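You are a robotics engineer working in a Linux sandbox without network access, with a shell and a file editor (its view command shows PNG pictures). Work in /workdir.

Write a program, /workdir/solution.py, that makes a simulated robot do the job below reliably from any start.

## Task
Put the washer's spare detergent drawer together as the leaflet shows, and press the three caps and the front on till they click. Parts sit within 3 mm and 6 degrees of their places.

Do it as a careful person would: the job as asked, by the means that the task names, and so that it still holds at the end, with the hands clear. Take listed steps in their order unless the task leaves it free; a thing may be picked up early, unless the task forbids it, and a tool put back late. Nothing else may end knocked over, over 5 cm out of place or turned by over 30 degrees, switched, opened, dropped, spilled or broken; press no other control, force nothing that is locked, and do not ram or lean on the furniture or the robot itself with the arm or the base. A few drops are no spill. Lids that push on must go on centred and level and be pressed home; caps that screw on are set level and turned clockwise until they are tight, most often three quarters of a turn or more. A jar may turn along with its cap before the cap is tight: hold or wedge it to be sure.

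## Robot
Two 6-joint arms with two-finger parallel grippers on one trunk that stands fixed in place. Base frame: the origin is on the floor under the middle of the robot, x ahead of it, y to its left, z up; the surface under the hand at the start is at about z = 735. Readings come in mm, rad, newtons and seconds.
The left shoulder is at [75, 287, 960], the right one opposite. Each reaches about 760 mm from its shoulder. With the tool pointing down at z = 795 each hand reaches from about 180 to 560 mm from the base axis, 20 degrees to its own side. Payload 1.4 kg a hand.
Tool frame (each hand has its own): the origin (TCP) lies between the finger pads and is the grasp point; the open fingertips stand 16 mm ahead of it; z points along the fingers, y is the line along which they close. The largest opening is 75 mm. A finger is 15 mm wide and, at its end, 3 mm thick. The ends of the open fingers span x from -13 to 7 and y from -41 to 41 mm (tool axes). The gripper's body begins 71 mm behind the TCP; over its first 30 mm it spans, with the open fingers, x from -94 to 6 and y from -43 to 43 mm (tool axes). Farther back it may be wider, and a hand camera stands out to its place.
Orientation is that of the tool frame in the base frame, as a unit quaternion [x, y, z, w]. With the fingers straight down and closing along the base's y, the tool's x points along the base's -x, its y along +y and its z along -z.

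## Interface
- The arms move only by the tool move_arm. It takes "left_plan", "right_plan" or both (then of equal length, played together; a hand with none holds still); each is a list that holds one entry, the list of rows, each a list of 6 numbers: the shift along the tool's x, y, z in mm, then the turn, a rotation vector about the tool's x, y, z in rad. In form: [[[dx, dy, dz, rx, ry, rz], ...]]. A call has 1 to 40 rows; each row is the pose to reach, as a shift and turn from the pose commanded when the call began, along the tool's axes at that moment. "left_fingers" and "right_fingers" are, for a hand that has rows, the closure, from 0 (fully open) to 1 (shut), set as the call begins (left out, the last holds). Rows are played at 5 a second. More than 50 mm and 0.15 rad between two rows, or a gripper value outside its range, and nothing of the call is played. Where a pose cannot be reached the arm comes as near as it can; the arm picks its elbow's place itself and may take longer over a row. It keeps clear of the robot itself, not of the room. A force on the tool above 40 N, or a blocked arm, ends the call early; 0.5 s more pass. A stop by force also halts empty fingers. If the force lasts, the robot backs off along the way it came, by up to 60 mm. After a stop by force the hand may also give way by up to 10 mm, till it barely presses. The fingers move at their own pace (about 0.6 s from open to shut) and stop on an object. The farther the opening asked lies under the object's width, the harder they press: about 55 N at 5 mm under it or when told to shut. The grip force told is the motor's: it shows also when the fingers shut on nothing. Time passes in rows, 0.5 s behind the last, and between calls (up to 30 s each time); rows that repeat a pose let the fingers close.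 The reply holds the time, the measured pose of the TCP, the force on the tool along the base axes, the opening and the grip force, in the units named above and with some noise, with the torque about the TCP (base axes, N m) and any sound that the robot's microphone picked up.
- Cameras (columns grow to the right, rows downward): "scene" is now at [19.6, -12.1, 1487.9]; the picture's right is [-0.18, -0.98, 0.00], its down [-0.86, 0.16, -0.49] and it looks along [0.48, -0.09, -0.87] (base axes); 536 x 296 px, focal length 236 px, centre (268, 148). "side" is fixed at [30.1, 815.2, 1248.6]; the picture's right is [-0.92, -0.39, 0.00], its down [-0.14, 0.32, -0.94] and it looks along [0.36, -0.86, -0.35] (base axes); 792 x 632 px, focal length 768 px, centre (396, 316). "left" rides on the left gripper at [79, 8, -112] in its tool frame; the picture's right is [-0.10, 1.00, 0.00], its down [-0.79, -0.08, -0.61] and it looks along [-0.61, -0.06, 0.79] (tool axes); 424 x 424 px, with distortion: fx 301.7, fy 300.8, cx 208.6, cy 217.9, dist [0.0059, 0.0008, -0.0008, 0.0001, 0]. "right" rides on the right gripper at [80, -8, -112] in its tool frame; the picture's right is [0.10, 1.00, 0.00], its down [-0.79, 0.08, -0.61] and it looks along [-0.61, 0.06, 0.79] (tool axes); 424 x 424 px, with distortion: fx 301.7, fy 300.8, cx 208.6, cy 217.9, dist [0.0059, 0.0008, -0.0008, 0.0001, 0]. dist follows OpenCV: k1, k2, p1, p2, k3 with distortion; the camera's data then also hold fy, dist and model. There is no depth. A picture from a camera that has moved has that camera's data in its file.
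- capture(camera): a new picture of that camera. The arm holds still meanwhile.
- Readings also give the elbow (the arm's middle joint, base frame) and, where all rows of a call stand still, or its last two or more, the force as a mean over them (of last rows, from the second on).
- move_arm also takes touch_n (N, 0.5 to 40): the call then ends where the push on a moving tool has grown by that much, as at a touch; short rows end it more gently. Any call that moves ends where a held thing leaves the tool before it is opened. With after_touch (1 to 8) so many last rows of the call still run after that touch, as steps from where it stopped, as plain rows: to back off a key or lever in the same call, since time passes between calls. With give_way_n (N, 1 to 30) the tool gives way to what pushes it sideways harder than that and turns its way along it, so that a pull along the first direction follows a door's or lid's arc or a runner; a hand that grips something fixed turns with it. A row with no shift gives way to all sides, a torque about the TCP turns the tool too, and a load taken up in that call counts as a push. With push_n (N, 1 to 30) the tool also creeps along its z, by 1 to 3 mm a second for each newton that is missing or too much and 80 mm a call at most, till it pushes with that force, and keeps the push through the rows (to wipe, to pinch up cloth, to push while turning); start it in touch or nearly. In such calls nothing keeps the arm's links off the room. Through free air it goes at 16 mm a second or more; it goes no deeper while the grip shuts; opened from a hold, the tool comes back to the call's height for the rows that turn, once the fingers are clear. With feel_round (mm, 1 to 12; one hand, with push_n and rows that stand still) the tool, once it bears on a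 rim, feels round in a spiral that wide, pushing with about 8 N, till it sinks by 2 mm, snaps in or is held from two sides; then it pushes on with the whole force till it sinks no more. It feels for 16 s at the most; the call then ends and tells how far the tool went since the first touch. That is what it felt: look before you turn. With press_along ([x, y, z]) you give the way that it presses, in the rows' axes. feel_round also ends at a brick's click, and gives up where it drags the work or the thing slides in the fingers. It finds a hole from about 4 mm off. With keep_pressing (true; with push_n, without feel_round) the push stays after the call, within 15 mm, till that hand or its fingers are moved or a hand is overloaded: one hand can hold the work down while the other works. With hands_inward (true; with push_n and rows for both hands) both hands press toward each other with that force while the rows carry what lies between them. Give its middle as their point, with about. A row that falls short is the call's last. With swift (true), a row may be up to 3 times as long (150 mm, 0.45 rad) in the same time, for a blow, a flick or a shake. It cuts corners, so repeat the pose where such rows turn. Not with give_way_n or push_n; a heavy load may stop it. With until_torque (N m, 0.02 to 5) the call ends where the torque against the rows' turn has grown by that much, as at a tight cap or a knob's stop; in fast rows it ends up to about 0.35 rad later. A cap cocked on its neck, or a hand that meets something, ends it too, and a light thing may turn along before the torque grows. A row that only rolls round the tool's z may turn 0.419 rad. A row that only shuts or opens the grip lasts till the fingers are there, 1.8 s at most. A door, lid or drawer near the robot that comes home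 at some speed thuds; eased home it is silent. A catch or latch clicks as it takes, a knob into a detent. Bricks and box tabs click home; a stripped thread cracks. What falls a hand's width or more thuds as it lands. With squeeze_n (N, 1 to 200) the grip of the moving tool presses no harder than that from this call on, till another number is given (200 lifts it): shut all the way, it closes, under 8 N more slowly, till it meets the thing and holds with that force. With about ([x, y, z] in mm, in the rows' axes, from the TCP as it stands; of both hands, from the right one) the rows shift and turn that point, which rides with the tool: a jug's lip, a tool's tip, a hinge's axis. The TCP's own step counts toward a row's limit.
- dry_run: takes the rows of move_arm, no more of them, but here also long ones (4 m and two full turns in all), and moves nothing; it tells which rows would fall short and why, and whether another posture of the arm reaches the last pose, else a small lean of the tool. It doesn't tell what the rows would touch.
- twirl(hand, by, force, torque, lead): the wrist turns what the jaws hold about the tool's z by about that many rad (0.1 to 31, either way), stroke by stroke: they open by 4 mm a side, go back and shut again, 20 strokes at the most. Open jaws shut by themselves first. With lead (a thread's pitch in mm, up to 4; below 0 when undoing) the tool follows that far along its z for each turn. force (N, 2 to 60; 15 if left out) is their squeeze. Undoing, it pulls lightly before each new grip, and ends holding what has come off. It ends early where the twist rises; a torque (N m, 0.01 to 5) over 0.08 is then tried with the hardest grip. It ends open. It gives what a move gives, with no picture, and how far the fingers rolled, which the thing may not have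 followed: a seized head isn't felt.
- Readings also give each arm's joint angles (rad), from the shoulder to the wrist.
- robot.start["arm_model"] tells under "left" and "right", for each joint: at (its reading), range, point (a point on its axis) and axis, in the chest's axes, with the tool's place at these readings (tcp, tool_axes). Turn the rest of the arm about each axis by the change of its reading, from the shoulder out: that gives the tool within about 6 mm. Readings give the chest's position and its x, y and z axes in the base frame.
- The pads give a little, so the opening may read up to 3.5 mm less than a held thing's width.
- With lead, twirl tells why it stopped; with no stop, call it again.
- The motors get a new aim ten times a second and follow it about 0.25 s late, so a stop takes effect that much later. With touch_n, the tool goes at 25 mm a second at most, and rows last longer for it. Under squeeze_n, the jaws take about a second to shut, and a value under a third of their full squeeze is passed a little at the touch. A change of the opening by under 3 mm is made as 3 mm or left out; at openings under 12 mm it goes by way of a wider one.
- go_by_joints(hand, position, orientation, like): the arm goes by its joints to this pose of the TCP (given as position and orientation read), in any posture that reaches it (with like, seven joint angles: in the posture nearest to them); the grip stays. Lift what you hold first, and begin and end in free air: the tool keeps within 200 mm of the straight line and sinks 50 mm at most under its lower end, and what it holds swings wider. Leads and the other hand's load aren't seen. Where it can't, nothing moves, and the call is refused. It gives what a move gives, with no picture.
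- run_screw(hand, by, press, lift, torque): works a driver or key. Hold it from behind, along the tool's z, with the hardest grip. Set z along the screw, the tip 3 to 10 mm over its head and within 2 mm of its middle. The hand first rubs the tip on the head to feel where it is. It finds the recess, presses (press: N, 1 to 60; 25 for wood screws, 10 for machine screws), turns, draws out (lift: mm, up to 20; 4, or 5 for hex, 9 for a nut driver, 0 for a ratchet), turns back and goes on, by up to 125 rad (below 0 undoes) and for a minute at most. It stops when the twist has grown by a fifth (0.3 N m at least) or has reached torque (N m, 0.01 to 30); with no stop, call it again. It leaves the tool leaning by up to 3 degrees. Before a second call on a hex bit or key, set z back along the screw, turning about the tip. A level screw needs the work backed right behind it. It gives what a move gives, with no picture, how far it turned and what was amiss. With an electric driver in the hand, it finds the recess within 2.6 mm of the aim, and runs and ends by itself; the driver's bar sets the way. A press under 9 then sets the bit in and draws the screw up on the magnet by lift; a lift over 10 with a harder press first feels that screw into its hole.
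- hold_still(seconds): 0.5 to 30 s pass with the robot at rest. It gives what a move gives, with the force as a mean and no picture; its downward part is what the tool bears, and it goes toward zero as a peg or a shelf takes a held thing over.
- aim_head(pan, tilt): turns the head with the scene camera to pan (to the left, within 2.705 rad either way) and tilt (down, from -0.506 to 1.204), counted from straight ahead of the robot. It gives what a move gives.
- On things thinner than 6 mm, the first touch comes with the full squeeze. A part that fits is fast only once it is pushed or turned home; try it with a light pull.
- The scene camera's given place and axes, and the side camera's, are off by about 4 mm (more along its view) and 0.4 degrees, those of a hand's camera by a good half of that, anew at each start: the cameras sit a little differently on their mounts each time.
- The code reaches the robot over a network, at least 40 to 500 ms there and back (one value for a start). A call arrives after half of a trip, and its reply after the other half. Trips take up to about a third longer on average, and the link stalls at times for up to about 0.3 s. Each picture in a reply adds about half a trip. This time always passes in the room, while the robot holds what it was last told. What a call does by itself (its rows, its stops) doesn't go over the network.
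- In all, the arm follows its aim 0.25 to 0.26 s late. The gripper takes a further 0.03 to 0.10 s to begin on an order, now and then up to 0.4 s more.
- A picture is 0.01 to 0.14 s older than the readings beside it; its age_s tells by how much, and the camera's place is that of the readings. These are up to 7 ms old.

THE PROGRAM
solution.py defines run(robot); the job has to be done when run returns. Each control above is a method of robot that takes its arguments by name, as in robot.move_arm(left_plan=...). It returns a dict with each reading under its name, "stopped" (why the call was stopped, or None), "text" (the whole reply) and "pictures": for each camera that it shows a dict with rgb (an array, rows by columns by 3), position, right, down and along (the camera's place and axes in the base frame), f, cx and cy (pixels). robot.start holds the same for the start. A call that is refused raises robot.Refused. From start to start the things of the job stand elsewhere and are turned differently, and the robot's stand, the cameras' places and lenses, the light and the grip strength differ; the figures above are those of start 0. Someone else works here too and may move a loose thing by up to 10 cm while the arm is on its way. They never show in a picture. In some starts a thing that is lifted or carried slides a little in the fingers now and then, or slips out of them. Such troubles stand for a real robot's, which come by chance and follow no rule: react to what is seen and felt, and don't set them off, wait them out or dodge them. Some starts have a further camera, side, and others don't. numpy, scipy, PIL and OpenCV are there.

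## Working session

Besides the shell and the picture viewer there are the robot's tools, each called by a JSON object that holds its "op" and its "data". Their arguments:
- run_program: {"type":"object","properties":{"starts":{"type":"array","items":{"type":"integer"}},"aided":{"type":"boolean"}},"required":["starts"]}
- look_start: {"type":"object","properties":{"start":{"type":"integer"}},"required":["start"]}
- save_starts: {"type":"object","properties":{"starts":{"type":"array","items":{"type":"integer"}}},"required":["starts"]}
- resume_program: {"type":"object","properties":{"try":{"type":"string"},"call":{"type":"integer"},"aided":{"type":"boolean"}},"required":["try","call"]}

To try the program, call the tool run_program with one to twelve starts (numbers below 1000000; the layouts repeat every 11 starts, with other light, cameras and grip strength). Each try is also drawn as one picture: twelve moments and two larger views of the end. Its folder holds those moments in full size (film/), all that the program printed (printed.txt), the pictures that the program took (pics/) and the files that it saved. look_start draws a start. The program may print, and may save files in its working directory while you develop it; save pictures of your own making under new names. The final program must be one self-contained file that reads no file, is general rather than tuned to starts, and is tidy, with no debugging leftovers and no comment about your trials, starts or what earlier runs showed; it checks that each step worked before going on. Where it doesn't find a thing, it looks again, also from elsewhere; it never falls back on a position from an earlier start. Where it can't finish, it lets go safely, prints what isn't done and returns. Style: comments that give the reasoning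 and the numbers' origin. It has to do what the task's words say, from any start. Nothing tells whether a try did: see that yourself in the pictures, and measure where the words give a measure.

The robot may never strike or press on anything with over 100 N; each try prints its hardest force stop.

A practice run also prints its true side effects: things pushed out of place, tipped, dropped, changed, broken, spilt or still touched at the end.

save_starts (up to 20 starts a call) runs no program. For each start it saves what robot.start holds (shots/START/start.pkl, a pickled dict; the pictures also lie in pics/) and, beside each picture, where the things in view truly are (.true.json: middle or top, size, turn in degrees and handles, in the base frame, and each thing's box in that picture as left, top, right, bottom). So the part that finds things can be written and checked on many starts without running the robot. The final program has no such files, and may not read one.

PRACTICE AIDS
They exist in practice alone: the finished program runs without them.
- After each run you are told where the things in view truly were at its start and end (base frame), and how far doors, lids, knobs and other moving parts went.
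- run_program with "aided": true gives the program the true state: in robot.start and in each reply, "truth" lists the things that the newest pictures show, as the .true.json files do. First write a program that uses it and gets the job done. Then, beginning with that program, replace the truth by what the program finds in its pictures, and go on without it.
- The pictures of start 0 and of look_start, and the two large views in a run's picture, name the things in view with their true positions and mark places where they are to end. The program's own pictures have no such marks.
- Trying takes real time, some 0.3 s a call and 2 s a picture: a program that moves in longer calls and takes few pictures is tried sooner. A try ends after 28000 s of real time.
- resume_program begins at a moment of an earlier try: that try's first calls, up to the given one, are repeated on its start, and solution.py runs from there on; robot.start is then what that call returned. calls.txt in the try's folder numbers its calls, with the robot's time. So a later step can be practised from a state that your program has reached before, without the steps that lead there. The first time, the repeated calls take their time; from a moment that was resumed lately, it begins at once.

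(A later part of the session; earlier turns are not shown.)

```bash
cd /workdir && wc -l src/* && cat src/40_belief* src/50_arm*
```

```text
   111 src/10_geom.py
    78 src/20_shape.py
    49 src/25_parts.py
   262 src/30_view.py
    97 src/40_belief.py
   318 src/50_arm.py
   567 src/60_things.py
   270 src/70_plan.py
   533 src/80_job.py
  2285 total


# ------------------------------------------------------------------ belief

def spreads(shifts, degrees):
    """Standard deviations of a pose, from mm and degrees."""
    return np.r_[np.ones(3) * shifts, np.ones(3) * degrees * DEG]


class Belief:
    """One Kalman filter over the errors of the arms and cameras and the poses of the things.

    The readings are off by up to 2 cm and 7 degrees and the fits leave under 1 mm, so
    everything is aimed by what the cameras see; the filter carries that from look to look.
    """

    def __init__(self):
        self.covariance = np.zeros((0, 0))
        self.members = []

    def enrol(self, member, spread):
        first = len(self.covariance)
        self.covariance = block_diag(self.covariance, np.diag(spread ** 2))
        self.members.append(member)
        return np.arange(first, first + len(spread))

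    def loosen(self, entries, covariance, afresh=False):
        if afresh:
            self.covariance[entries] = self.covariance[:, entries] = 0
        self.covariance[np.ix_(entries, entries)] += covariance

    def learn(self, slope, spread, step, information):
        """Takes in a fit that moved a pose by `step` from its forecast (covariance `spread`)."""
        gain = self.covariance @ slope.T @ np.linalg.inv(spread)
        left = np.linalg.inv(information + np.linalg.inv(spread))
        self.covariance -= gain @ (spread - left) @ gain.T
        self.covariance = (self.covariance + self.covariance.T) / 2
        for member in self.members:
            member.correct(gain[member.entries] @ step)

    def measure(self, slope, step, doubt):
        """Takes in one length that came out `step` beyond its forecast, give or take `doubt`."""
        spread = slope @ self.covariance @ slope + doubt ** 2
        self.learn(slope[None], np.array([[spread]]), np.array([step]), 1e9)


class Node:
    """A pose that rides on a parent: an arm, another node, or None for the room."""

    def __init__(self, belief, parent=None, local=frame(), spread=np.zeros(6)):
        self.belief, self.parent, self.local = belief, parent, local
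        self.entries = belief.enrol(self, spread)

    @property
    def pose(self):
        return self.parent.pose @ self.local if self.parent else self.local

    def slope(self):
        """How a small step of this pose depends on the filter's entries."""
        own = np.eye(len(self.belief.covariance))[self.entries]
        return own + adjoint(inverse(self.local)) @ self.parent.slope() if self.parent else own

    def correct(self, step):
        self.local = self.local @ to_pose(step)

    def seen_from(self, other):
        """This pose in another's frame, and its slope."""
        if other is None:
            return self.pose, self.slope()
        pose = inverse(other.pose) @ self.pose
        return pose, self.slope() - adjoint(inverse(pose)) @ other.slope()

    def attach(self, parent, symmetry=frame()):
        """Goes over to another parent, or to other axes of a symmetric thing, without moving."""
        pose, slope = self.seen_from(parent)
        change = np.eye(slope.shape[1])
        change[self.entries] = adjoint(inverse(symmetry)) @ slope
        self.belief.covariance = change @ self.belief.covariance @ change.T
        self.parent, self.local = parent, pose @ symmetry

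    def noise(self, spread, local=None):
        """Covariance of this pose for spreads given along the parent's axes. What rides on an
        arm pivots between the fingertips, anything else about its own origin."""
        local = self.local if local is None else local
        change = adjoint(inverse(shift(z=-8) @ local if isinstance(self.parent, Arm) else frame(local[:3, :3])))
        return change @ np.diag(spread ** 2) @ change.T

    def loosen(self, spread):
        self.belief.loosen(self.entries, self.noise(spread))

    def put(self, parent, local, spread):
        self.parent, self.local = parent, local
        self.belief.loosen(self.entries, self.noise(spread), afresh=True)


class Camera(Node):
    gains = np.ones(3, np.float32)      # for red, green and blue; they undo its colour cast


# -------------------------------------------------------------------- arms
# Joints: azimuth, shoulder, elbow, wrist pitch, wrist side, roll. The lengths (mm) are
# those of robot.start['arm_model'].

UPPER_ARM, FOREARM, WRIST, BEND = 264., 252.24, 74., 0.24017
TCP = np.array([44., 0, 166.2])                 # from the wrist's centre, in the tool's axes
HIGH = np.array([0, 0, 1.75, 1.25, 0, 0])       # hand drawn in, 26 cm over the table
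STIFFNESS = np.array([80., 80, 80, 10, 10, 10]) * 1000      # N mm / rad, from presses on the table
APPROACH = np.array([0.5, 1, 0.6, -1.5, 0.5, 0.5])      # how the joints turn in a fine approach: about straight down
FULL_WIDTH = 75.

# A finger's cuts along the tool's z: (z, least x, thickness), from its outline in the pictures.
FINGER = np.array([(16, -6.2, 2.7), (-10.5, -27, 7.5), (-34, -50, 17.3), (-60, -95, 28)])


class Trouble(Exception):
    """A step didn't go as planned."""


class Blocked(Trouble):
    """No grip on a part leads anywhere."""

    def __init__(self, part):
        super().__init__(f'the {part.name} can\'t be gripped')
        self.part = part


def finger_solids(width):
    solids = []
    for side in (-1, 1):
        cuts = [box(x, 5.5, side * width / 2, side * (width / 2 + thick), z, z)[::2] for z, x, thick in FINGER]
        solids += [(np.vstack(pair), GREY) for pair in zip(cuts, cuts[1:])]
    return solids


def densify(way):
    """Joint angles along a way, at most 3 degrees apart."""
    parts = [np.linspace(a, b, 2 + int(np.abs(b - a).max() / (3 * DEG)))[1:] for a, b in zip(way, way[1:])]
    return np.vstack([way[0], *parts])


def link_angles(q):
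    """How far the upper arm, the forearm and the wrist lean from upright."""
    return np.cumsum(q[..., 1:4], -1) - (0, BEND, 0)


def weight_torque(q):
    """Torque of the arm's weight on each joint (N m), for links of 1.5, 1.0 and 0.9 kg."""
    lean = link_angles(q)
    torque = np.zeros(q.shape)
    torque[..., 3:0:-1] = np.cumsum((np.sin(lean) * (7.9, 4.5, 1.4))[..., ::-1], -1)
    torque[..., 4] = -0.5 * np.sin(q[..., 4]) * np.cos(lean[..., 2])
    return torque


def friction(q):
    """How far each joint trails its command while it moves (measured in free moves)."""
    return ((0.28, 0.37, 0.7, 0.55, 0.75, 0.65) + np.abs(weight_torque(q)) * (0, 0.1, 0.05, 0.3, 0.2, 0)) * DEG


class Arm:
    """An arm's kinematics, its errors and its plain moves.

    The errors are five sets of six: joint offsets, sag under weight, a shift and turn of
    the hand along the room's axes, gear play, and what each move adds by chance. Their
    spreads come from comparing readings with pictures of the shell from many sides.
    """
    OFFSET, SAG, DRIFT, PLAY, CHANCE = np.arange(30).reshape(5, 6)
    SPREAD = np.r_[np.array([.6, 1.2, .9, 2.2, 1, 2.4, 0, .1, .1, .1, .1, 0]) * DEG,
                   spreads((6, 3, 4), (.7, .4, .4)), np.full(6, .08 * DEG), np.full(6, .04 * DEG)]

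    def __init__(self, robot, side, belief):
        self.robot, self.side, self.belief = robot, side, belief
        left = side == 'left'
        self.number = 0 if left else 1
        self.base = np.array([60, 300 if left else -300, 960.])
        self.signs = np.array([-1, 1, 1, 1, 1, -1] if left else [1, 1, 1, 1, -1, 1])
        self.limits = np.sort(self.from_readings(np.transpose(robot.start['arm_model'][side]['range'])), 0)
        self.parking = HIGH + (85 * DEG * np.sign(self.base[1]), 0, 0, 0, 0, 0)
        self.reply = robot.start
        self.command = self.read_pose()
        self.heading = np.zeros(6)      # the way that each joint moved last
        self.trim = np.zeros(6)         # what the last fine approach needed beyond friction()
        self.error = np.zeros(30)
        self.error[self.PLAY[0]] = -0.15 * DEG
        self.entries = belief.enrol(self, self.SPREAD)
        mount = inverse(self.command) @ camera_pose(robot.start['pictures'][side])
        self.camera = Camera(belief, self, mount, spreads(2.5, 0.25))
        self.aim = None                 # the command that ended the last fine approach
        self.held = self.grip = None    # the part in the fingers and the number of the grip on it
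        self.snapped = False            # whether a snap was heard since this was last cleared

    def from_readings(self, angles):
        """The third of the seven readings is a dummy; the side joint reads 90 degrees when straight."""
        return (np.delete(angles, 2, -1) - (0, 0, 0, 0, np.pi / 2, 0)) * self.signs

    def read_pose(self):
        axes = Rotation.from_quat(self.reply[self.side + '_orientation']).as_matrix()
        return frame(axes, self.reply[self.side + '_position'])

    @property
    def q(self):
        return self.from_readings(self.reply[self.side + '_joint angles'])

    @property
    def width(self):
        return self.reply[self.side + '_width']

    @property
    def holding(self):
        """Empty fingers shut to 0; the thinnest part keeps them over 2 mm apart."""
        return self.held is not None and self.width > max(1.2, self.held.grips[self.grip].width - 4)

    @property
    def slippage(self):
        """How the held part may have shifted when it slides: mostly down, and about the pinch."""
        return spreads((0.6, 0.1, 2.2), (self.held.grips[self.grip].rock, 5, 0.2))

    def forward(self, q):
        """The tool's pose as it is read at these joint angles."""
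        lean = link_angles(q)
        out = 20 + np.sin(lean) @ (UPPER_ARM, FOREARM, WRIST)
        up = np.cos(lean) @ (UPPER_ARM, FOREARM, WRIST)
        axes = rz(q[..., 0]) @ ry(lean[..., 2] - np.pi) @ rx(q[..., 4]) @ DOWN @ rz(q[..., 5])
        wrist = np.stack([out * np.cos(q[..., 0]), out * np.sin(q[..., 0]), up], -1)
        return frame(axes, self.base + wrist + axes @ TCP)

    def backward(self, pose):
        """Joint angles that read as this pose; out of reach, the elbow comes out straight."""
        x, y, z = np.moveaxis(pose[..., :3, 3] - pose[..., :3, :3] @ TCP - self.base, -1, 0)
        azimuth = np.arctan2(y, x)
        axes = rz(-azimuth) @ pose[..., :3, :3]
        lean = np.arctan2(axes[..., 0, 2], axes[..., 2, 2]) % (2 * np.pi)
        out, up = np.hypot(x, y) - 20 - WRIST * np.sin(lean), z - WRIST * np.cos(lean)
        cosine = (out ** 2 + up ** 2 - UPPER_ARM ** 2 - FOREARM ** 2) / (2 * UPPER_ARM * FOREARM)
        knee = np.arccos(np.clip(cosine, -1, 1))
        shoulder = np.arctan2(out, up) - np.arctan2(FOREARM * np.sin(knee), UPPER_ARM + FOREARM * np.cos(knee))
        return np.stack([azimuth, shoulder, knee + BEND, lean - shoulder - knee - BEND,
                         np.arcsin(np.clip(axes[..., 1, 2], -1, 1)),
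                         np.arctan2(axes[..., 1, 0], axes[..., 1, 1])], -1)

    def slack(self, q):
        """The angle left to the nearest joint limit, or to an elbow that is nearly straight."""
        to_limits = np.minimum(q - self.limits[0], self.limits[1] - q).min(-1)
        return np.minimum(to_limits, q[..., 2] - BEND - 0.3)

    def joint_error(self, q, error):
        return (error[..., self.OFFSET] + error[..., self.SAG] * weight_torque(q)
                + error[..., self.PLAY] * self.heading + error[..., self.CHANCE])

    def true_pose(self, q, error=None):
        error = self.error if error is None else error
        pose, drift = self.forward(q + self.joint_error(q, error)), error[..., self.DRIFT]
        return frame(turn(drift[..., 3:]) @ pose[..., :3, :3], pose[..., :3, 3] + drift[..., :3])

    def solve(self, pose):
        """The readings at which the tool truly has this pose."""
        drift = self.error[self.DRIFT]
        q = self.backward(frame(turn(-drift[3:]) @ pose[..., :3, :3], pose[..., :3, 3] - drift[:3]))
        return q - self.joint_error(q - self.joint_error(q, self.error), self.error)

    @property
    def pose(self):
        return self.true_pose(self.q)

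    def slope(self):
        slope = np.zeros((6, len(self.belief.covariance)))
        nudged = self.true_pose(self.q, self.error + 1e-5 * np.eye(30))
        slope[:, self.entries] = to_step(inverse(self.pose) @ nudged).T / 1e-5
        return slope

    def correct(self, step):
        self.error = self.error + step

    def note(self, reply):
        """Takes new readings. The error model fits only nearby: it loses 1 mm in 20 degrees."""
        before, self.reply = self.q, reply
        self.snapped |= any(sound in str(reply.get('heard')) for sound in ('snap', 'click'))
        change = self.q - before
        moved = np.abs(change) > 0.25 * DEG
        self.error[self.CHANCE[moved]] = 0
        self.belief.loosen(self.entries[self.CHANCE[moved]], np.diag(self.SPREAD[self.CHANCE[moved]] ** 2), True)
        self.belief.loosen(self.entries[self.DRIFT], np.diag(spreads(1, 0.15) ** 2) * norm(change) / (20 * DEG))
        self.heading = np.where(moved, np.sign(change), self.heading)

    def play(self, rows, width=None, **options):
        """Commands these joint angles one after the other."""
        goals = self.forward(np.clip(rows, self.limits[0] + DEG, self.limits[1] - DEG))
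        poses = []
        for a, b in zip([self.command, *goals], goals):
            # A row may be 50 mm and 0.15 rad long.
            step = to_step(inverse(a) @ b)
            count = 1 + int(max(norm(step[:3]) / 48, norm(step[3:]) / 0.145))
            poses += list(between(a, b, np.arange(1, count + 1) / count))
        if width is not None:
            options[self.side + '_fingers'] = float(np.clip(1 - width / FULL_WIDTH, 0, 1))
        for first in range(0, len(poses), 40):
            part = np.array(poses[first:first + 40])
            plan = to_step(inverse(self.command) @ part).round(5).tolist()
            self.note(self.robot.move_arm(**{self.side + '_plan': [plan]}, **options))
            self.command = part[-1]
            REPLY(self)  # DEV
            if self.reply['stopped'] or 'out of reach' in self.reply['text']:
                reason = self.reply['stopped'] or 'out of reach'
                self.reset_command()
                raise Trouble(f'the {self.side} arm halted: {reason}')
            if self.held and not self.holding:
                raise Trouble(f'the {self.held.name} slipped out of the fingers')

    def reset_command(self):
        """After a halt the command is unknown; going by joints to the present pose sets it anew."""
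        self.command = self.read_pose()
        try:
            self.note(self.robot.go_by_joints(
                hand=self.side, position=self.command[:3, 3].tolist(), like=self.reply[self.side + '_joint angles'],
                orientation=Rotation.from_matrix(self.command[:3, :3]).as_quat().tolist()))
        except self.robot.Refused:
            pass

    def bend(self, q, force, point):
        """What to add to the joints' commands for a downward force at this point of the tool."""
        heights = carry(self.forward(q[..., None, :] + 1e-5 * np.eye(7, 6)), point[None])[..., 0, 2]
        return force * (heights[..., 6:] - heights[..., :6]) / 1e-5 / STIFFNESS

    def carrying(self, q):
        """Commands that keep the joints at these angles under the held thing's weight."""
        if not self.held:
            return q
        return q - self.bend(q, self.held.weight, carry(self.held.local, self.held.shape.middle[None])[0])

    def move(self, way, width=None, speed=40.):
        """Goes through these joint angles at `speed` mm a row, leading each joint by its friction."""
        way = densify([self.q, *way])
        poses = self.forward(way)
        steps = to_step(inverse(poses[:-1]) @ poses[1:])
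        # 0.003 rad of turn count as one mm of way.
        length = np.cumsum(np.r_[0, np.maximum(norm(steps[:, :3], axis=1), norm(steps[:, 3:], axis=1) / 0.003)])
        count = 2 + int(length[-1] / speed)
        share = np.convolve(np.ones(count) / count, (0.3, 0.4, 0.2, 0.1)).cumsum()      # eased in and out
        rows = np.transpose([np.interp(share * length[-1], length, joint) for joint in way.T])
        lead = friction(rows) * np.clip(np.diff(rows, axis=0, prepend=way[:1]) / (0.05 * DEG), -1, 1)
        lead[-3:] = lead[-4]
        rows = self.carrying(rows)
        self.play([*(rows + lead), rows[-1] + lead[-1], rows[-1]], width)

    def line(self, *poses, speed=15.):
        """Goes straight from pose to pose."""
        legs = [between(a, b, np.linspace(0, 1, 6)[1:]) for a, b in zip([self.pose, *poses], poses)]
        self.move(self.solve(np.concatenate(legs)), speed=speed)

    def creep(self, pose):
        """Takes up what friction left of a move. It differs from friction() by up to a half, so the
        joints that lag are led a little more each time, till they give."""
        for share in 0.5, 0.7, 0.9, 1.1, 1.3:
            LOG('   creep', (to_step(inverse(pose) @ self.pose) / spreads(1, 1)).round(1), ((self.solve(pose) - self.q) / DEG).round(2))  # DEV
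            if norm(self.pose[:3, 3] - pose[:3, 3]) < 1.5:
                break
            goal = self.solve(pose)
            lead = share * friction(goal) * np.clip((goal - self.q) / (0.25 * DEG), -1, 1)
            self.play([goal + lead, goal + lead, goal + lead, goal])

    def settle(self, pose, point, within, tries=2):
        """Brings `point` of the tool to its place in `pose`, coming from 2 cm higher up.

        Friction leaves a joint anywhere within a degree of its command, but the same slow
        approach repeats to about 0.5 mm, so it is repeated with what it lacked added.
        """
        for attempt in range(tries):
            goal = self.carrying(self.solve(pose))
            lead = friction(goal) * np.sign(APPROACH) + self.trim
            back = np.outer(0.6 ** np.arange(8), -2.4 * DEG * APPROACH)
            first = goal + back[0] - friction(goal) * np.sign(APPROACH)
            self.aim = goal + lead
            self.play([(self.q + first) / 2, first, first, *(goal + back[1:] + lead), self.aim, self.aim])
            lacking = self.solve(pose) - self.q
            self.trim = np.clip(self.trim + 0.6 * np.clip(lacking, -DEG, DEG), -2 * DEG, 2 * DEG)
            miss = carry(self.pose, point[None])[0] - carry(pose, point[None])[0]
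            LOG('   settle', miss.round(2), (lacking / DEG).round(2), (self.trim / DEG).round(2))  # DEV
            if np.abs(miss * (1, 1, 0.3)).max() < within and np.abs(lacking).max() < 0.6 * DEG:
                break

    def descend(self, depth):
        """Goes on from a fine approach, straight down, with the command that served there."""
        line = frame(place=np.outer((0, 0.2, 0.4, 0.6, 0.8, 1, 1), -Z * depth)) @ self.pose
        goals = self.solve(line)
        self.play(self.aim + goals[1:] - goals[0])

    def squeeze(self, force):
        """Shuts the fingers with this force (N); that takes them about a second."""
        self.play([self.backward(self.command)] * 7, 0, squeeze_n=force)

    def open(self, width):
        """Takes the command back to where the arm is, so that it won't spring, and opens the fingers."""
        self.play([self.q] * 7, width)

    def press(self, start, way, strongest):
        """From a touch at `start`, presses the fingertips straight down till something snaps.

        The wrist is soft, so each joint is commanded ahead by the bend that the force gives it.
        The force grows by 2.5 N only while nothing yields, lest the arm shoot forward like a
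        spring; once the tips have gone all the `way`, 8 N more are enough.
        """
        force, depth, tips = 4., 0., Z * FINGER[0, 0]
        while force <= strongest and not self.snapped:
            q = self.solve(shift(z=-depth - 2) @ start)
            self.play([q + self.bend(q, force - 1, tips), q + self.bend(q, force, tips)])
            before, depth = depth, max(depth, start[2, 3] - self.pose[2, 3])
            LOG('   press', force, (to_step(inverse(start) @ self.pose) / spreads(1, 1)).round(1), self.reply[self.side + '_wrist_force'], self.snapped)  # DEV
            if depth > way:
                strongest = min(strongest, force + 8)
            if depth < before + 1:
                force += 2.5
            if depth > min(way, 30) + 8:
                break
        q = self.solve(shift(z=-depth) @ start)
        self.play([q + self.bend(q, share * force, tips) for share in (0.6, 0.3, 0.1, 0)])
```

```bash
cd /workdir && cat src/60_things*
```

```text
# ------------------------------------------------------------------ things

TABLE_TOP, BOARD_TOP = 735., 744.
STANDS = (275, -65), (335, -65)             # where the dividers' stands are fixed on the board
PEGS = (275, 25), (335, 25), (-305, 30)     # and the pegs for the caps


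def grips(middle, half, closing, width, opening, depth, cost=0., turns=range(-180, 180, 15), heading=-Z, sink=0., rock=0.3):
    """Grips on a face with this middle and half size, `width` thick along `closing`.

    The fingers point along `heading`, turned about `closing` by each of `turns` (degrees),
    and their tips reach `depth` past the face's border; from there they feel their way down
    by up to `sink`. The part may tip toward one finger by `rock` degrees.
    """
    for angle, y in itertools.product(turns, (closing, -closing)):
        z = turn(closing * angle * DEG) @ heading
        border = np.min(np.divide(half, np.abs(z) + 1e-9))
        tool = frame(np.transpose([np.cross(y, z), y, z]), middle - z * (border - depth + FINGER[0, 0]))
        yield Grip(tool, width, opening, cost, sink, rock)


Grip = namedtuple('Grip', 'tool width opening cost sink rock')
LEANS = range(-45, 46, 15)
TAB = 29.4


def shell_grips():
    """Walls near the middle are pinched; the outer one serves once the pockets are filled."""
    walls = ((-6, .5, 25), Y, 0), ((-43.5, 30, 25), X, 1), ((31.5, 30, 25), X, 1), ((-12, -61, 25), Y, 3)
    return [grip for place, across, cost in walls for grip in grips(place, 10, across, 3, 22, 20, cost, LEANS)]


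def insert_grips():
    """Across its 56 mm it goes into the shell; the other grips only turn it over or fetch it."""
    middle, half = (0, 0, 22.9), (35.2, 28, 22.9)
    return [*grips(middle, half, Y, 56, 75, 16), *grips(middle, half, X, 70.4, 75, 16, 16),
            *grips(middle, half, Z, 45.7, 70, 16, 2, heading=X),
            *grips((33.8, 0, 35), 10.7, X, 2.8, 20, 19, 1, LEANS),
            *grips((0, 26.6, 35), 10.7, Y, 2.8, 18, 19, 1, LEANS)]


def cap_grips():
    """By its head; by its tube or its two ends to fetch one that lies awkwardly."""
    return [*grips((0, 0, 40.2), 1.6, Y, 23.6, 42, 9.6, 0, [*range(-135, 136, 15), -50, 50], rock=5),
            *grips((0, 0, 12), 8.75, Y, 17.5, 34, 14, 2, [*range(-135, -44, 15), *range(45, 136, 15)]),
            *grips((0, 0, 20.9), 11.8, Z, 41.8, 62, 15, 2, [0], X)]


def divider_grips():
    """By the tab's faces. One that has fallen is taken by its faces wherever they stand free, or
    by two edges; those are so thin that the fingertips go down till they touch what it lies on."""
    found = [*grips((0, 0, 44), 12, X, 2.7, 22, 19, 0, LEANS), *grips((0, 0, 48), 8, Y, TAB, 48, 16, 1, (-20, 0, 20))]
    found += grips((0, 0, 16), (1, 28.4, 16), X, 2.7, 22, 16, 2, range(60, 301, 30))
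    edges = [((0, 0, 44), Y, TAB, 1), ((0, 0, 9), Y, 56.8, 4), ((0, 0, 23), Y, 56.8, 4), ((0, 0, 28), Z, 55.9, 4)]
    edges += [((0, side * 22.5, 16), Z, 31.7, 6) for side in (-1, 1)]
    for middle, closing, width, cost in edges:
        for angle in LEANS:
            found += grips(middle, 0, closing, width, width + 18, -3, cost + abs(angle) / 10, [angle], X, 9, 5)
    return found


def front_grips():
    """From above it is held at y = -30, where the inner finger ends over the open channel. The
    other grips turn it over: by its corners, and across its height from before or behind."""
    found = [*grips((0, -30, 46), 6.7, X, 26.6, 54, 10, 0, (-30, -15, 0, 15, 30))]
    for side in (-1, 1):
        found += grips((0, side * 60, 42), 11, X, 26.6, 54, 22, 1, [-side * a for a in (15, 30, 45, 60, 75)])
        found += grips((0, side * 63, 9), 9, X, 26.6, 54, 18, 2, [side * a for a in (15, 30, 45, 60)], Z)
        found += grips((6, side * 25, 26.4), 7.3, Z, 52.7, 75, 17, 1, range(-60, 61, 15), -X)
        found += grips((8, side * 30, 26.4), 0, Z, 52.7, 75, 0, 2, [side * a for a in (0, 15, 30, 45, 60)], X)
    return found


# A seat leaves under 1 mm of play a side, and the arm is sure only to 2 mm. So a part is tipped
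# and held off to one side (`clear`) till its lowest `corner` is past the rim; then it is led back
# till it bears on the rim's side, which lines it up. Its last edge is `lead` mm above that corner.
Hook = namedtuple('Hook', 'corner tip clear lead')


def hooks(corners, degrees, clear):
    """Hooks that tip a part toward each of these corners; `clear` counts toward the corner too."""
    ways = [unit(np.sign(np.round(corner, 3))) for corner in corners]
    return [Hook(np.array(corner, float), degrees * DEG * np.cross(Z, way), clear * way, 0)
            for corner, way in zip(corners, ways)]


def upward(direction):
    return align(direction, Z) if direction[2] > -1 else rx(np.pi)


class Thing(Node):
    """A part. `ups` are those of its own directions that can point up when it rests: it is
    laid out on one of the first `usual` and set down on one of the first `steady` of them.
    `fold` counts the turns about its z that leave it the same."""

    def __init__(self, belief, name, solids, colour, ups=(Z,), usual=1, steady=1, fold=1, grips=(), spacing=3.):
        super().__init__(belief)
        self.steady = steady
        self.weight = 0.        # N
        self.name, self.colour, self.solids = name, colour, solids
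        self.shape = self.figure = Shape(solids, spacing)       # its figure takes in the parts that sit in it
        self.rests = [upward(up) for up in ups]
        self.ways = self.rests[:usual], self.rests[usual:]
        self.size = np.sqrt(np.prod(np.sort(self.shape.half)[1:]))      # half its width as it shows from above
        self.symmetries = frame(rz(np.arange(fold) * 2 * np.pi / fold))
        self.grips = [grip for grip in grips if self.takes(grip)]
        self.failures = np.zeros((2, len(self.grips)))     # by arm and grip
        self.known = False      # whether it has been found
        self.sharp = False      # whether a hand camera has seen how it lies
        self.snaps = False      # whether it has yet to snap in
        self.done = False
        self.host = self.seat = self.entry = self.stop = self.hooks = self.crown = None
        self.in_shell = frame()
        self.source = None      # where it was last picked up

    def belongs(self, host, seat, entry, hooks, crown, stop=0., snaps=False):
        """Its place in `host` when it is home, how far above that it meets the host's rim, how it
        gets past that, the spot on it that is pressed, and how high it stays unless pressed."""
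        self.host, self.seat, self.entry, self.hooks = host, shift(*seat), entry, hooks
        self.crown, self.stop, self.snaps = np.array(crown, float), stop, snaps
        self.in_shell = host.in_shell @ self.seat

    def offset(self):
        """How far it is from home (mm) and how far it is turned from it (degrees)."""
        poses = inverse(self.seat) @ self.seen_from(self.host)[0] @ self.symmetries
        return min(to_step(poses), key=lambda step: norm(step[3:])) / spreads(1, 1)

    def sit(self, height, doubt):
        """Takes it to be in its seat, about this high; the seat's play is all that it can be off."""
        self.put(self.host, self.seat @ shift(z=height), spreads((0.5, 0.5, doubt), 0.6))

    def sound(self, *rims):
        """Learns from a held part's coming to rest at one of these heights over its seat. The camera
        can't tell how far off the part is along its line of sight; this does."""
        step = min(np.subtract(rims, self.offset()[2]), key=abs)
        LOG('   sounded', round(step, 1))  # DEV
        if abs(step) < 10:
            self.loosen(spreads((abs(step), 0, abs(step)), 0))
            self.belief.measure(self.seen_from(self.host)[1][2], step, 0.7)

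    @property
    def seated(self):
        """Whether it is in its seat, or so far in that pressing will bring it home."""
        offset = self.offset()
        return self.known and norm(offset[:2]) < 3.5 and -4 < offset[2] < self.entry - 3 and norm(offset[3:]) < 11

    def lose(self, place):
        """Forgets where it is, but for a guess at a place on the table."""
        self.put(None, shift(*place, BOARD_TOP), spreads(30, 30))
        self.known = self.sharp = False

    def takes(self, grip):
        """Whether the fingers stay clear of the part's other walls, open and nearly shut."""
        return not any(self.shape.holds(carry(grip.tool @ shift(x, 0, z), finger_shape(width).point)).any()
                       for width in (grip.width + 2, grip.opening) for x, z in ((0, 0), (-2, 2), (2, 2)))

    def resting(self, rest, x, y, level, yaw):
        """Poses in which the thing rests with its middle over (x, y)."""
        origin = -rest @ self.shape.middle * (1, 1, 0) - Z * (self.shape.corners @ rest[2]).min()
        return frame(rz(yaw), np.stack(np.broadcast_arrays(x, y, level), -1)) @ frame(rest, origin)

    def breadth(self, poses):
        """How much of it a camera sees at these poses in its frame, against its broadest side."""
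        facing = np.abs(unit(poses[..., None, :3, 3]) @ poses[..., :3, :3])[..., 0, :]
        return facing @ unit(1 / self.shape.half)

    @property
    def centre(self):
        return carry(self.pose, self.shape.middle[None])[0]


@lru_cache
def finger_shape(width):
    return Shape(finger_solids(width), 2., creases=False)


class Scene:
    """Where the things are, as far as the cameras have shown."""

    def __init__(self, robot):
        self.robot = robot
        self.belief = belief = Belief()
        self.arms = [Arm(robot, side, belief) for side in ('left', 'right')]
        self.head = Camera(belief, Node(belief), frame(), spreads((3, 3, 5), 0.4))
        colours = {'green': GREEN, 'yellow': YELLOW, 'blue': BLUE}
        lying = np.array([np.cos(4.5 * DEG), 0, np.sin(4.5 * DEG)])     # a cap's head props it up
        self.board = Thing(belief, 'board', BOARD, WOOD, spacing=10)
        self.shell = Thing(belief, 'shell', shell_solids(), WHITE, grips=shell_grips(), spacing=4)
        self.front = Thing(belief, 'front', front_solids(), WHITE, (Z, X, Y, -Y, -X, -Z), 2, 4, 1, front_grips())
        self.inserts = [Thing(belief, name + ' insert', insert_solids(colour), colour, (Z, X, Y, -Z), 1, 3, 2,
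                              insert_grips()) for name, colour in colours.items()]
        self.caps = [Thing(belief, name + ' cap', cap_solids(colour), colour, (Z, lying, -Z), 2, 2, 24, cap_grips(), 2)
                     for name, colour in colours.items()]
        self.dividers = [Thing(belief, name + ' divider', DIVIDER, GREY, (X,), 1, 1, 2, divider_grips(), 2)
                         for name in ('first', 'second')]
        for divider, x in zip(self.dividers, SLOTS):
            divider.belongs(self.shell, (x, -30.25, FLOOR), 32, hooks([28.4 * Y, -28.4 * Y], 8, -2), (0, 0, 55.9))
        for insert, cap in zip(self.inserts, self.caps):
            insert.belongs(self.shell, (POCKETS[insert.colour], 30.75, 3.35), 31.65,
                           hooks(box(-35.2, 35.2, -28, 28, 0, 0)[::2], 8, -3.2), (0, 0, 38.8), 24)
            cap.belongs(insert, (0, 0, 18), 20.8, hooks(5.3 * rz(np.arange(8) * 45 * DEG) @ X, 12, 2), (0, 0, 41.8), snaps=True)
        # The 4 mm slot between the front's plate and tongue is 7 mm behind its middle. The plate
        # reaches 19.5 mm lower than the tongue, so the front needs no tipping.
        self.front.belongs(self.shell, (125.5, 0, 2), 13.5, [Hook(-5 * X, 0 * X, 2.5 * X, 19.5)], (-7.5, 0, 52.7), snaps=True)
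        self.shell.weight, self.front.weight = 2.6, 0.9
        self.stands = [Thing(belief, 'stand', STAND, WOOD) for _ in STANDS]
        self.pegs = [Thing(belief, 'peg', PEG, WOOD) for _ in PEGS]
        self.leaflet = Thing(belief, 'leaflet', LEAFLET, PRINT, spacing=10)
        # In this order each thing can be told from what is left unexplained by those before it.
        self.parts = [self.shell, *self.inserts, self.front, *self.caps, *self.dividers]
        self.things = [self.board, self.leaflet, *self.stands, *self.pegs, *self.parts]
        self.top = self.room = np.full(PLAN_SIZE, 1000.)        # maps over PLAN
        self.site = frame()             # where the drawer is put together

    def take_stock(self):
        """Fits of the shell go astray by a wall's thickness once parts hide it, so those that are
        home become part of its figure."""
        solids = [(carry(part.in_shell, corners), colour) for part in self.parts[1:] if part.done
                  for corners, colour in part.solids]
        self.shell.figure = Shape(self.shell.solids + solids, 4)

    # Taking pictures

    def photograph(self, arm):
        view = View(self.robot.capture(camera=arm.side)['pictures'][arm.side], arm.camera)
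        view.free[305:] = 0     # the gripper's body
        for corners, _ in finger_solids(arm.width):
            view.free &= 1 - view.silhouette(corners, inverse(arm.camera.local))
        view.free = cv2.erode(view.free, np.ones((7, 7), np.uint8))
        return view

    def calibrate(self, arm):
        """Finds the camera's colour cast from the table, and how it sits on the hand from the
        outline of the open fingers."""
        view = View(self.robot.capture(camera=arm.side)['pictures'][arm.side], arm.camera)
        view.free[200:] = 0
        balanced = view.balance(PLAN[(np.minimum(self.top, self.room).ravel() > 30) & (self.inside_board(*PLAN.T) < -30)])
        view.free[:255] = 1
        guess = inverse(arm.camera.local)
        fingers, spread = finger_shape(FULL_WIDTH), np.diag(spreads(2.5, 0.2) ** 2)
        starts = view.slide(fingers, [guess], 18)[:1]
        pose, share, _ = view.fit(fingers, starts[0][1], guess, spread, reaches=(8, 6, 4, 3, 2, 2))
        if share > 0.5:
            arm.camera.put(arm, inverse(pose), spreads(0.5, 0.2))
        return share > 0.5 and balanced

    def overview(self, pan=0., tilt=0.95):
        self.robot.aim_head(pan=pan, tilt=tilt)
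        picture = self.robot.capture(camera='scene')['pictures']['scene']
        self.head.parent.local = camera_pose(picture)
        return View(picture, self.head)

    # Finding things in them

    def company(self, view, thing, pose):
        """The things that may hide this one at `pose`, as (shape, pose in the camera's frame)."""
        into, company = inverse(view.camera.pose), []
        here = unit(carry(into @ pose, thing.figure.middle[None])[0])
        for other in self.things[1:]:
            there = carry(into, other.centre[None])[0]
            near = norm(np.cross(here, there)) < norm(thing.figure.half) + norm(other.shape.half) + 30
            if other.known and other is not thing and near and not (other.done and thing is self.shell):
                company.append((other.shape, into @ other.pose))
        return company

    def best_fit(self, view, thing, trials, others):
        """Fits from each (start, guess, spread); gives the best as (score, pose, information)."""
        best = -np.inf, None, None
        for start, guess, spread in trials:
< truncated lines 272-324 >
...self.fit_near(view, front, guess @ twin, np.diag(spreads(3, 3) ** 2), others) for twin in twins]
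        scores = [score * (0.75 + 0.25 * view.marking(front.shape, pose, others)) for score, pose, _ in fits]
        LOG('      twins', np.round(scores, 2))  # DEV
        if max(scores) > scores[0] + 0.07:
            front.attach(None, twins[np.argmax(scores)])
            front.loosen(spreads(3, 3))
            self.follow(view, front, 0.)

    def expected(self, view, but):
        """For each colour, the pixels where other known things account for it; and their edges."""
        into = inverse(view.camera.pose)
        colours, edges = view.render([(t.shape, into @ t.pose) for t in self.things if t.known and t is not but])
        return np.moveaxis(ALIKE[colours], -1, 0), edges

    def level(self, x, y):
        """The height of the table or board at these places."""
        if not self.board.known:
            return np.full(np.shape(x), TABLE_TOP)
        return np.where(self.inside_board(x, y) > 0, BOARD_TOP, TABLE_TOP)

    def inside_board(self, x, y):
        """How far places lie inside the board's outline."""
        flat = (np.stack([x, y], -1) - self.board.pose[:2, 3]) @ self.board.pose[:2, :2]
        return (self.board.shape.half[:2] - np.abs(flat)).min(-1)

    def from_above(self, view, image, height):
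        """A picture's values at the cells of PLAN, taken at this height."""
        pixels = view.project(carry(inverse(view.camera.pose), np.c_[PLAN, np.ones(len(PLAN)) * height]))
        return (view.read(image, pixels) * view.shows(pixels)).reshape(PLAN_SIZE).astype(np.float32)

    def patches(self, view, thing, clues, lift, within, apart):
        """Places, the likeliest first, where these clues make a patch of the thing's size when
        seen from above; with `apart`, one that stands out from its surroundings."""
        patch = self.from_above(view, clues, self.level(*PLAN.T) + lift) * (self.top > 0)
        patch = blur(patch, 0.6 * thing.size / CELL) - apart * blur(patch, 1.5 * thing.size / CELL)
        patch.flat[norm(PLAN - thing.centre[:2], axis=1) > within] = 0
        while patch.max() > 0.01:
            spot = PLAN[patch.argmax()]
            patch.flat[norm(PLAN - spot, axis=1) < 1.3 * thing.size] = 0
            yield spot

    def hunt(self, view, thing, ways, least, within=np.inf):
        """Searches a picture for a thing that rests on the table, up to `within` mm from where it
        was. `ways` are lists of its rests, the likelier first. Gives the pose or None."""
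        view = view.toned_down(0.8 * self.expected(view, thing)[0])
        spots = self.patches(view, thing, view.colours[thing.colour], thing.shape.half.min(), within, True)
        yaws = np.arange(-120, -59, 4) if thing is self.board else np.arange(0, 360, 15 if thing.size < 80 else 7.5)
        best = least, None
        for rests, (x, y) in itertools.product(filter(len, ways), itertools.islice(spots, 4)):
            if best[1] is not None and best[0] > 0.55:
                break
            poses = [thing.resting(rest, x, y, self.level(x, y), yaw * DEG) for rest in rests
                     for yaw in yaws if abs(rest[2, 2]) < 0.9 or yaw < 360 / len(thing.symmetries)]
            found = self.try_poses(view, thing, poses, rests)
            # An odd way of lying has to fit clearly better than a likelier one.
            if found[0] > best[0] + 0.03 * (best[1] is not None):
                best = found
        LOG('      hunt', thing.name, round(best[0], 2), best[1] is not None)  # DEV
        return best

    def try_poses(self, view, thing, poses, rests):
        """The best fit near any of these resting poses, as (score, pose)."""
        camera = view.camera.pose
        others = self.company(view, thing, poses[0])
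        reach = int((0.7 * thing.size + 12) * view.focal[0] / norm(poses[0][:3, 3] - camera[:3, 3]))
        # Sliding ignores perspective, so the best poses are set down anew and slid again.
        for keep in 8, 6, 4:
            found = view.slide(thing.figure, inverse(camera) @ poses, reach, others)
            poses = [self.settled(thing, camera @ pose, rests) for _, pose in found[:keep]]
            poses, reach = np.reshape(poses, (-1, 4, 4)), reach // 2 + 2
        spread = self.doubt(thing, 30, 20) + spreads(2, 0.3)
        trials = [(pose, pose, thing.noise(spread, camera @ pose)) for pose in inverse(camera) @ poses]
        score, pose, _ = self.best_fit(view, thing, trials, others)
        if pose is None:
            return 0., None
        score *= min(view.faces(thing.figure, pose, others)[2] / 0.5, 1)
        # A piece of a shirt has more of its colour all round it.
        outside = cv2.distanceTransform(1 - view.silhouette(thing.figure.corners, pose), cv2.DIST_L2, 3)
        ring = view.colours[thing.colour][(outside > 2) & (outside < 7)]
        return score * (1 - ring.sum() / max(len(ring), 1)), camera @ pose

    def tumbles(self, view, part, clues):
        """Poses, in the camera's frame, in which a fallen part might explain these clues; the best
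        80 of some thousand chance ones, each slid to where it suits best."""
        into, found = inverse(view.camera.pose), []
        # Many land nearly upright, and the broad shell always does. The others may also have any
        # other turn; each lies within about 15 degrees of a sample.
        count = 1 if len(part.symmetries) > 2 else 3
        turns = turn(RANDOM.normal(size=(120 * count, 3)) * 12 * DEG) @ rz(np.arange(0, 360, 3 / count) * DEG)
        if part is not self.shell:
            turns = np.concatenate([turns, Rotation.random(400 * count, RANDOM).as_matrix()])
        for x, y in itertools.islice(self.patches(view, part, clues, 20, NEARBY, False), 3):
            # Most reach down to the table or the shell's floor, a few lie on the shell's rim.
            poses = np.array([into @ part.resting(axes, x, y, self.level(x, y) + 3 + 30 * RANDOM.random() ** 3, 0.)
                              for axes in turns])
            reach = int((0.7 * part.size + 8) * view.focal[0] / norm(poses[0, :3, 3]))
            slid = view.slide(part.figure, poses[part.breadth(poses) > 0.3], reach, leeway=4)
            # Chance alone scores 0.8; what is more than that counts by the area that bears it out.
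            found += [((score - 0.8) * np.sqrt(part.breadth(pose)), pose) for score, pose in slid]
        return [pose for _, pose in ranked(found)[:80]]

    def rummage(self, view, part, likely):
        """Searches a picture for a part that has fallen and may lean on anything, and tries the
        `likely` poses too. Gives the best fits as (score, pose)."""
        camera, shape = view.camera.pose, part.figure
        colours, rims = self.expected(view, part)
        # A part shows by its colour where that isn't expected, and by edges that are new.
        clues = np.tensordot(ALIKE[part.colour], view.colours, 1) * (
            0.3 * (1 - colours[part.colour]) ** 2 + view.contours.max(0) * (1 - rims))
        view = view.toned_down(0.25 * colours, 0.7 * rims)

        def judge(pose, reaches=(8, 6, 4, 3)):
            others = self.company(view, part, camera @ pose)
            pose, share, _ = view.fit(shape, pose, pose, np.diag(spreads(5, 12) ** 2), others, reaches)
            corners = carry(camera @ pose, shape.corners)
            low = corners[:, 2].min() - self.level(*corners.mean(0)[:2])
            # What is seen edge-on or in part fits by chance too easily; nothing floats or sinks in.
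            trust = min(part.breadth(pose) / 0.5, 1) * min(view.faces(shape, pose, others)[2] / 0.8, 1)
            trust *= np.exp(-((low - np.clip(low, -2, 40)) / 8) ** 2)
            return trust * share * (0.3 + 0.7 * view.agreement(shape, pose, others)), pose

        def varied(pose, change):
            return judge(pose @ frame(place=shape.middle) @ change @ frame(place=-shape.middle))

        likely = [judge(inverse(camera) @ pose) for pose in likely]
        fits = ranked([*map(judge, self.tumbles(view, part, clues)), *likely])
        for _ in range(2):
            fits = ranked(fits + [varied(pose, to_pose(RANDOM.normal(size=6) * spreads(3, 12)))
                                  for _, pose in fits[:5] for _ in range(6)])
        # A boxy part has much the same outline when it lies on another side, but other faces are plain.
        flips = [frame(flip) for flip in Rotation.create_group('O').as_matrix()
                 if np.abs(np.abs(flip) @ shape.half - shape.half).max() < 0.4 * shape.half.max()]
        twins = ranked([varied(pose, flip) for _, pose in fits[:1] for flip in flips])
        fits = [judge(pose, (3, 2, 2)) for _, pose in fits[:5] + twins[:10] + likely]
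        fits = [(score * view.plainness(shape, pose, self.company(view, part, camera @ pose)), camera @ pose)
                for score, pose in fits]
        LOG('      rummage', part.name, np.round([score for score, _ in fits], 2))  # DEV
        return fits

    def adopt(self, view, thing, pose, resting=True):
        """Takes a thing to be at a pose that a search gave, if there is one."""
        if pose is None:
            return False
        thing.put(None, self.settled(thing, pose) if resting else pose,
                  self.doubt(thing, 8, 5) if resting else spreads(8, 12))
        thing.known, thing.sharp = True, view.camera is not self.head
        self.follow(view, thing, 0.)
        return True

    def search(self, view, part):
        """Seeks a part near where it was, however it lies. Fits that are right score over 0.55
        on the open table, and over 0.3 among other things."""
        score, pose = self.hunt(view, part, part.ways, 0.2, NEARBY)
        if score > 0.55:
            return self.adopt(view, part, pose)
        likely = [pose] * (pose is not None) + [part.pose] * part.known
        # One that was lost over its seat may have fallen in.
        if part.host and part.host.done and norm(part.offset()[:2]) < NEARBY:
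            likely += [part.host.pose @ part.seat @ shift(z=z) for z in np.linspace(0, part.entry - 4, 4)]
        # Lying plainly on the table is the likelier, so that counts a third more.
        fits = [(score * (3 + self.rests(part, pose)), pose) for score, pose in self.rummage(view, part, likely)
                if score > 0.3]
        if not fits:
            return False
        pose = ranked(fits)[0][1]
        self.adopt(view, part, pose, self.rests(part, pose))
        if part.host and part.host.done and part.seated:
            part.sit(max(part.offset()[2], 0), 4)
            self.follow(view, part, 0.)
        return True

    def doubt(self, thing, across, yaw):
        """Spreads of a resting pose. Small things may be propped on the board's 9 mm edge."""
        height, tilt = (0.4, 0.15) if thing in (self.board, self.shell) else (4, 5)
        return spreads((across, across, height), (tilt, tilt, yaw))

    def survey(self, view):
        """The first search: the table, the board with what is fixed on it, then the parts."""
        view.balance(PLAN[(np.abs(PLAN - (425, 0)) < (225, 450)).all(1)])
        self.map_table(view)
        if not self.adopt(view, self.board, self.hunt(view, self.board, self.board.ways, 0.2)[1]):
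            return False
        # The leaflet leans back 20 cm behind the board's middle, square to the table.
        self.leaflet.put(None, frame(ry(30 * DEG), self.board.pose[:3, 3] + 200 * X), spreads((20, 20, 0.5), (0.1, 1, 4)))
        self.leaflet.known = True
        self.follow(view, self.leaflet, 0.2)
        for fixture, (x, y) in zip(self.stands + self.pegs, STANDS + PEGS):
            fixture.put(self.board, shift(x, y, BOARD_TOP - TABLE_TOP), spreads(2, 0.5))
            fixture.known = True
        for divider, stand in zip(self.dividers, self.stands):
            divider.put(stand, frame(), spreads(0.5, 0.7))
            divider.known = True
        for part in self.parts[:-2]:
            self.adopt(view, part, self.hunt(view, part, part.ways[:1], 0.2)[1])
        self.map_obstacles(view)
        SEEN(self, view)  # DEV
        return True

    def map_table(self, view):
        """Notes how far inside the table's top each place is; the top is the outline of the
        largest patch of its colour."""
        bare = self.from_above(view, view.colours[TABLE], TABLE_TOP) > 0.5
        _, patches, sizes, _ = cv2.connectedComponentsWithStats(bare.astype(np.uint8))
        cells = np.argwhere(patches == 1 + sizes[1:, cv2.CC_STAT_AREA].argmax())[:, ::-1]
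        top = cv2.fillConvexPoly(np.zeros(PLAN_SIZE, np.uint8), cv2.convexHull(cells), 1)
        # Beyond x = 760 nothing is in reach.
        top = cv2.erode(top, np.ones((3, 3))) * (PLAN[:, 0] < 760).reshape(PLAN_SIZE)
        self.top = cv2.distanceTransform(top, cv2.DIST_L2, 5) * CELL

    def map_obstacles(self, view):
        """Notes how far each place is from anything that is neither bare table nor a known thing."""
        into = inverse(view.camera.pose)
        known = sum(view.silhouette(t.shape.corners, into @ t.pose) for t in self.things if t.known)
        # The table looks green where it is in deep shadow.
        harmless = view.colours[TABLE] + view.colours[GREEN] + cv2.dilate(known, np.ones((5, 5)))
        foreign = (self.from_above(view, harmless, TABLE_TOP) < 0.5).astype(np.uint8)
        # Nearer than x = 225 the picture shows the floor and the plate that carries the arms.
        foreign *= (PLAN[:, 0] > 225).reshape(PLAN_SIZE)
        foreign = cv2.morphologyEx(foreign, cv2.MORPH_OPEN, np.ones((5, 5)))
        self.room = cv2.distanceTransform(1 - foreign, cv2.DIST_L2, 5) * CELL

    def rests(self, part, pose):
        """Whether a part at this pose lies level on the table."""
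        rest, middle = self.settled(part, pose), part.shape.middle[None]
        level = ((pose @ part.symmetries)[:, 2, :3] @ rest[2, :3]).max() > np.cos(6 * DEG)
        return bool(level and norm(carry(rest, middle) - carry(pose, middle)) < 7)

    def settled(self, thing, pose, rests=None):
        """The resting pose that comes nearest to this one."""
        pose = pose @ thing.symmetries
        rest, pose = max(itertools.product(thing.rests if rests is None else rests, pose),
                         key=lambda pair: pair[0][2] @ pair[1][2, :3] - 1e-6 * norm(pair[1] - pose[0]))
        x, y, _ = carry(pose, thing.shape.middle[None])[0]
        level = TABLE_TOP if thing is self.board else self.level(x, y)
        spin = pose[:3, :3] @ rest.T
        return thing.resting(rest, x, y, level, np.arctan2(spin[1, 0] - spin[0, 1], spin[0, 0] + spin[1, 1]))


CELL = 5.
PLAN = np.transpose(grid(np.arange(100, 900, CELL), np.arange(-900, 900, CELL)))    # the table, from above
PLAN_SIZE = 160, 360
NEARBY = 130.       # how far round a place a hand camera searches
RANDOM = np.random.default_rng(0)
SAMPLES = RANDOM.normal(size=(24, 6)) * np.sign(np.arange(24))[:, None]
```

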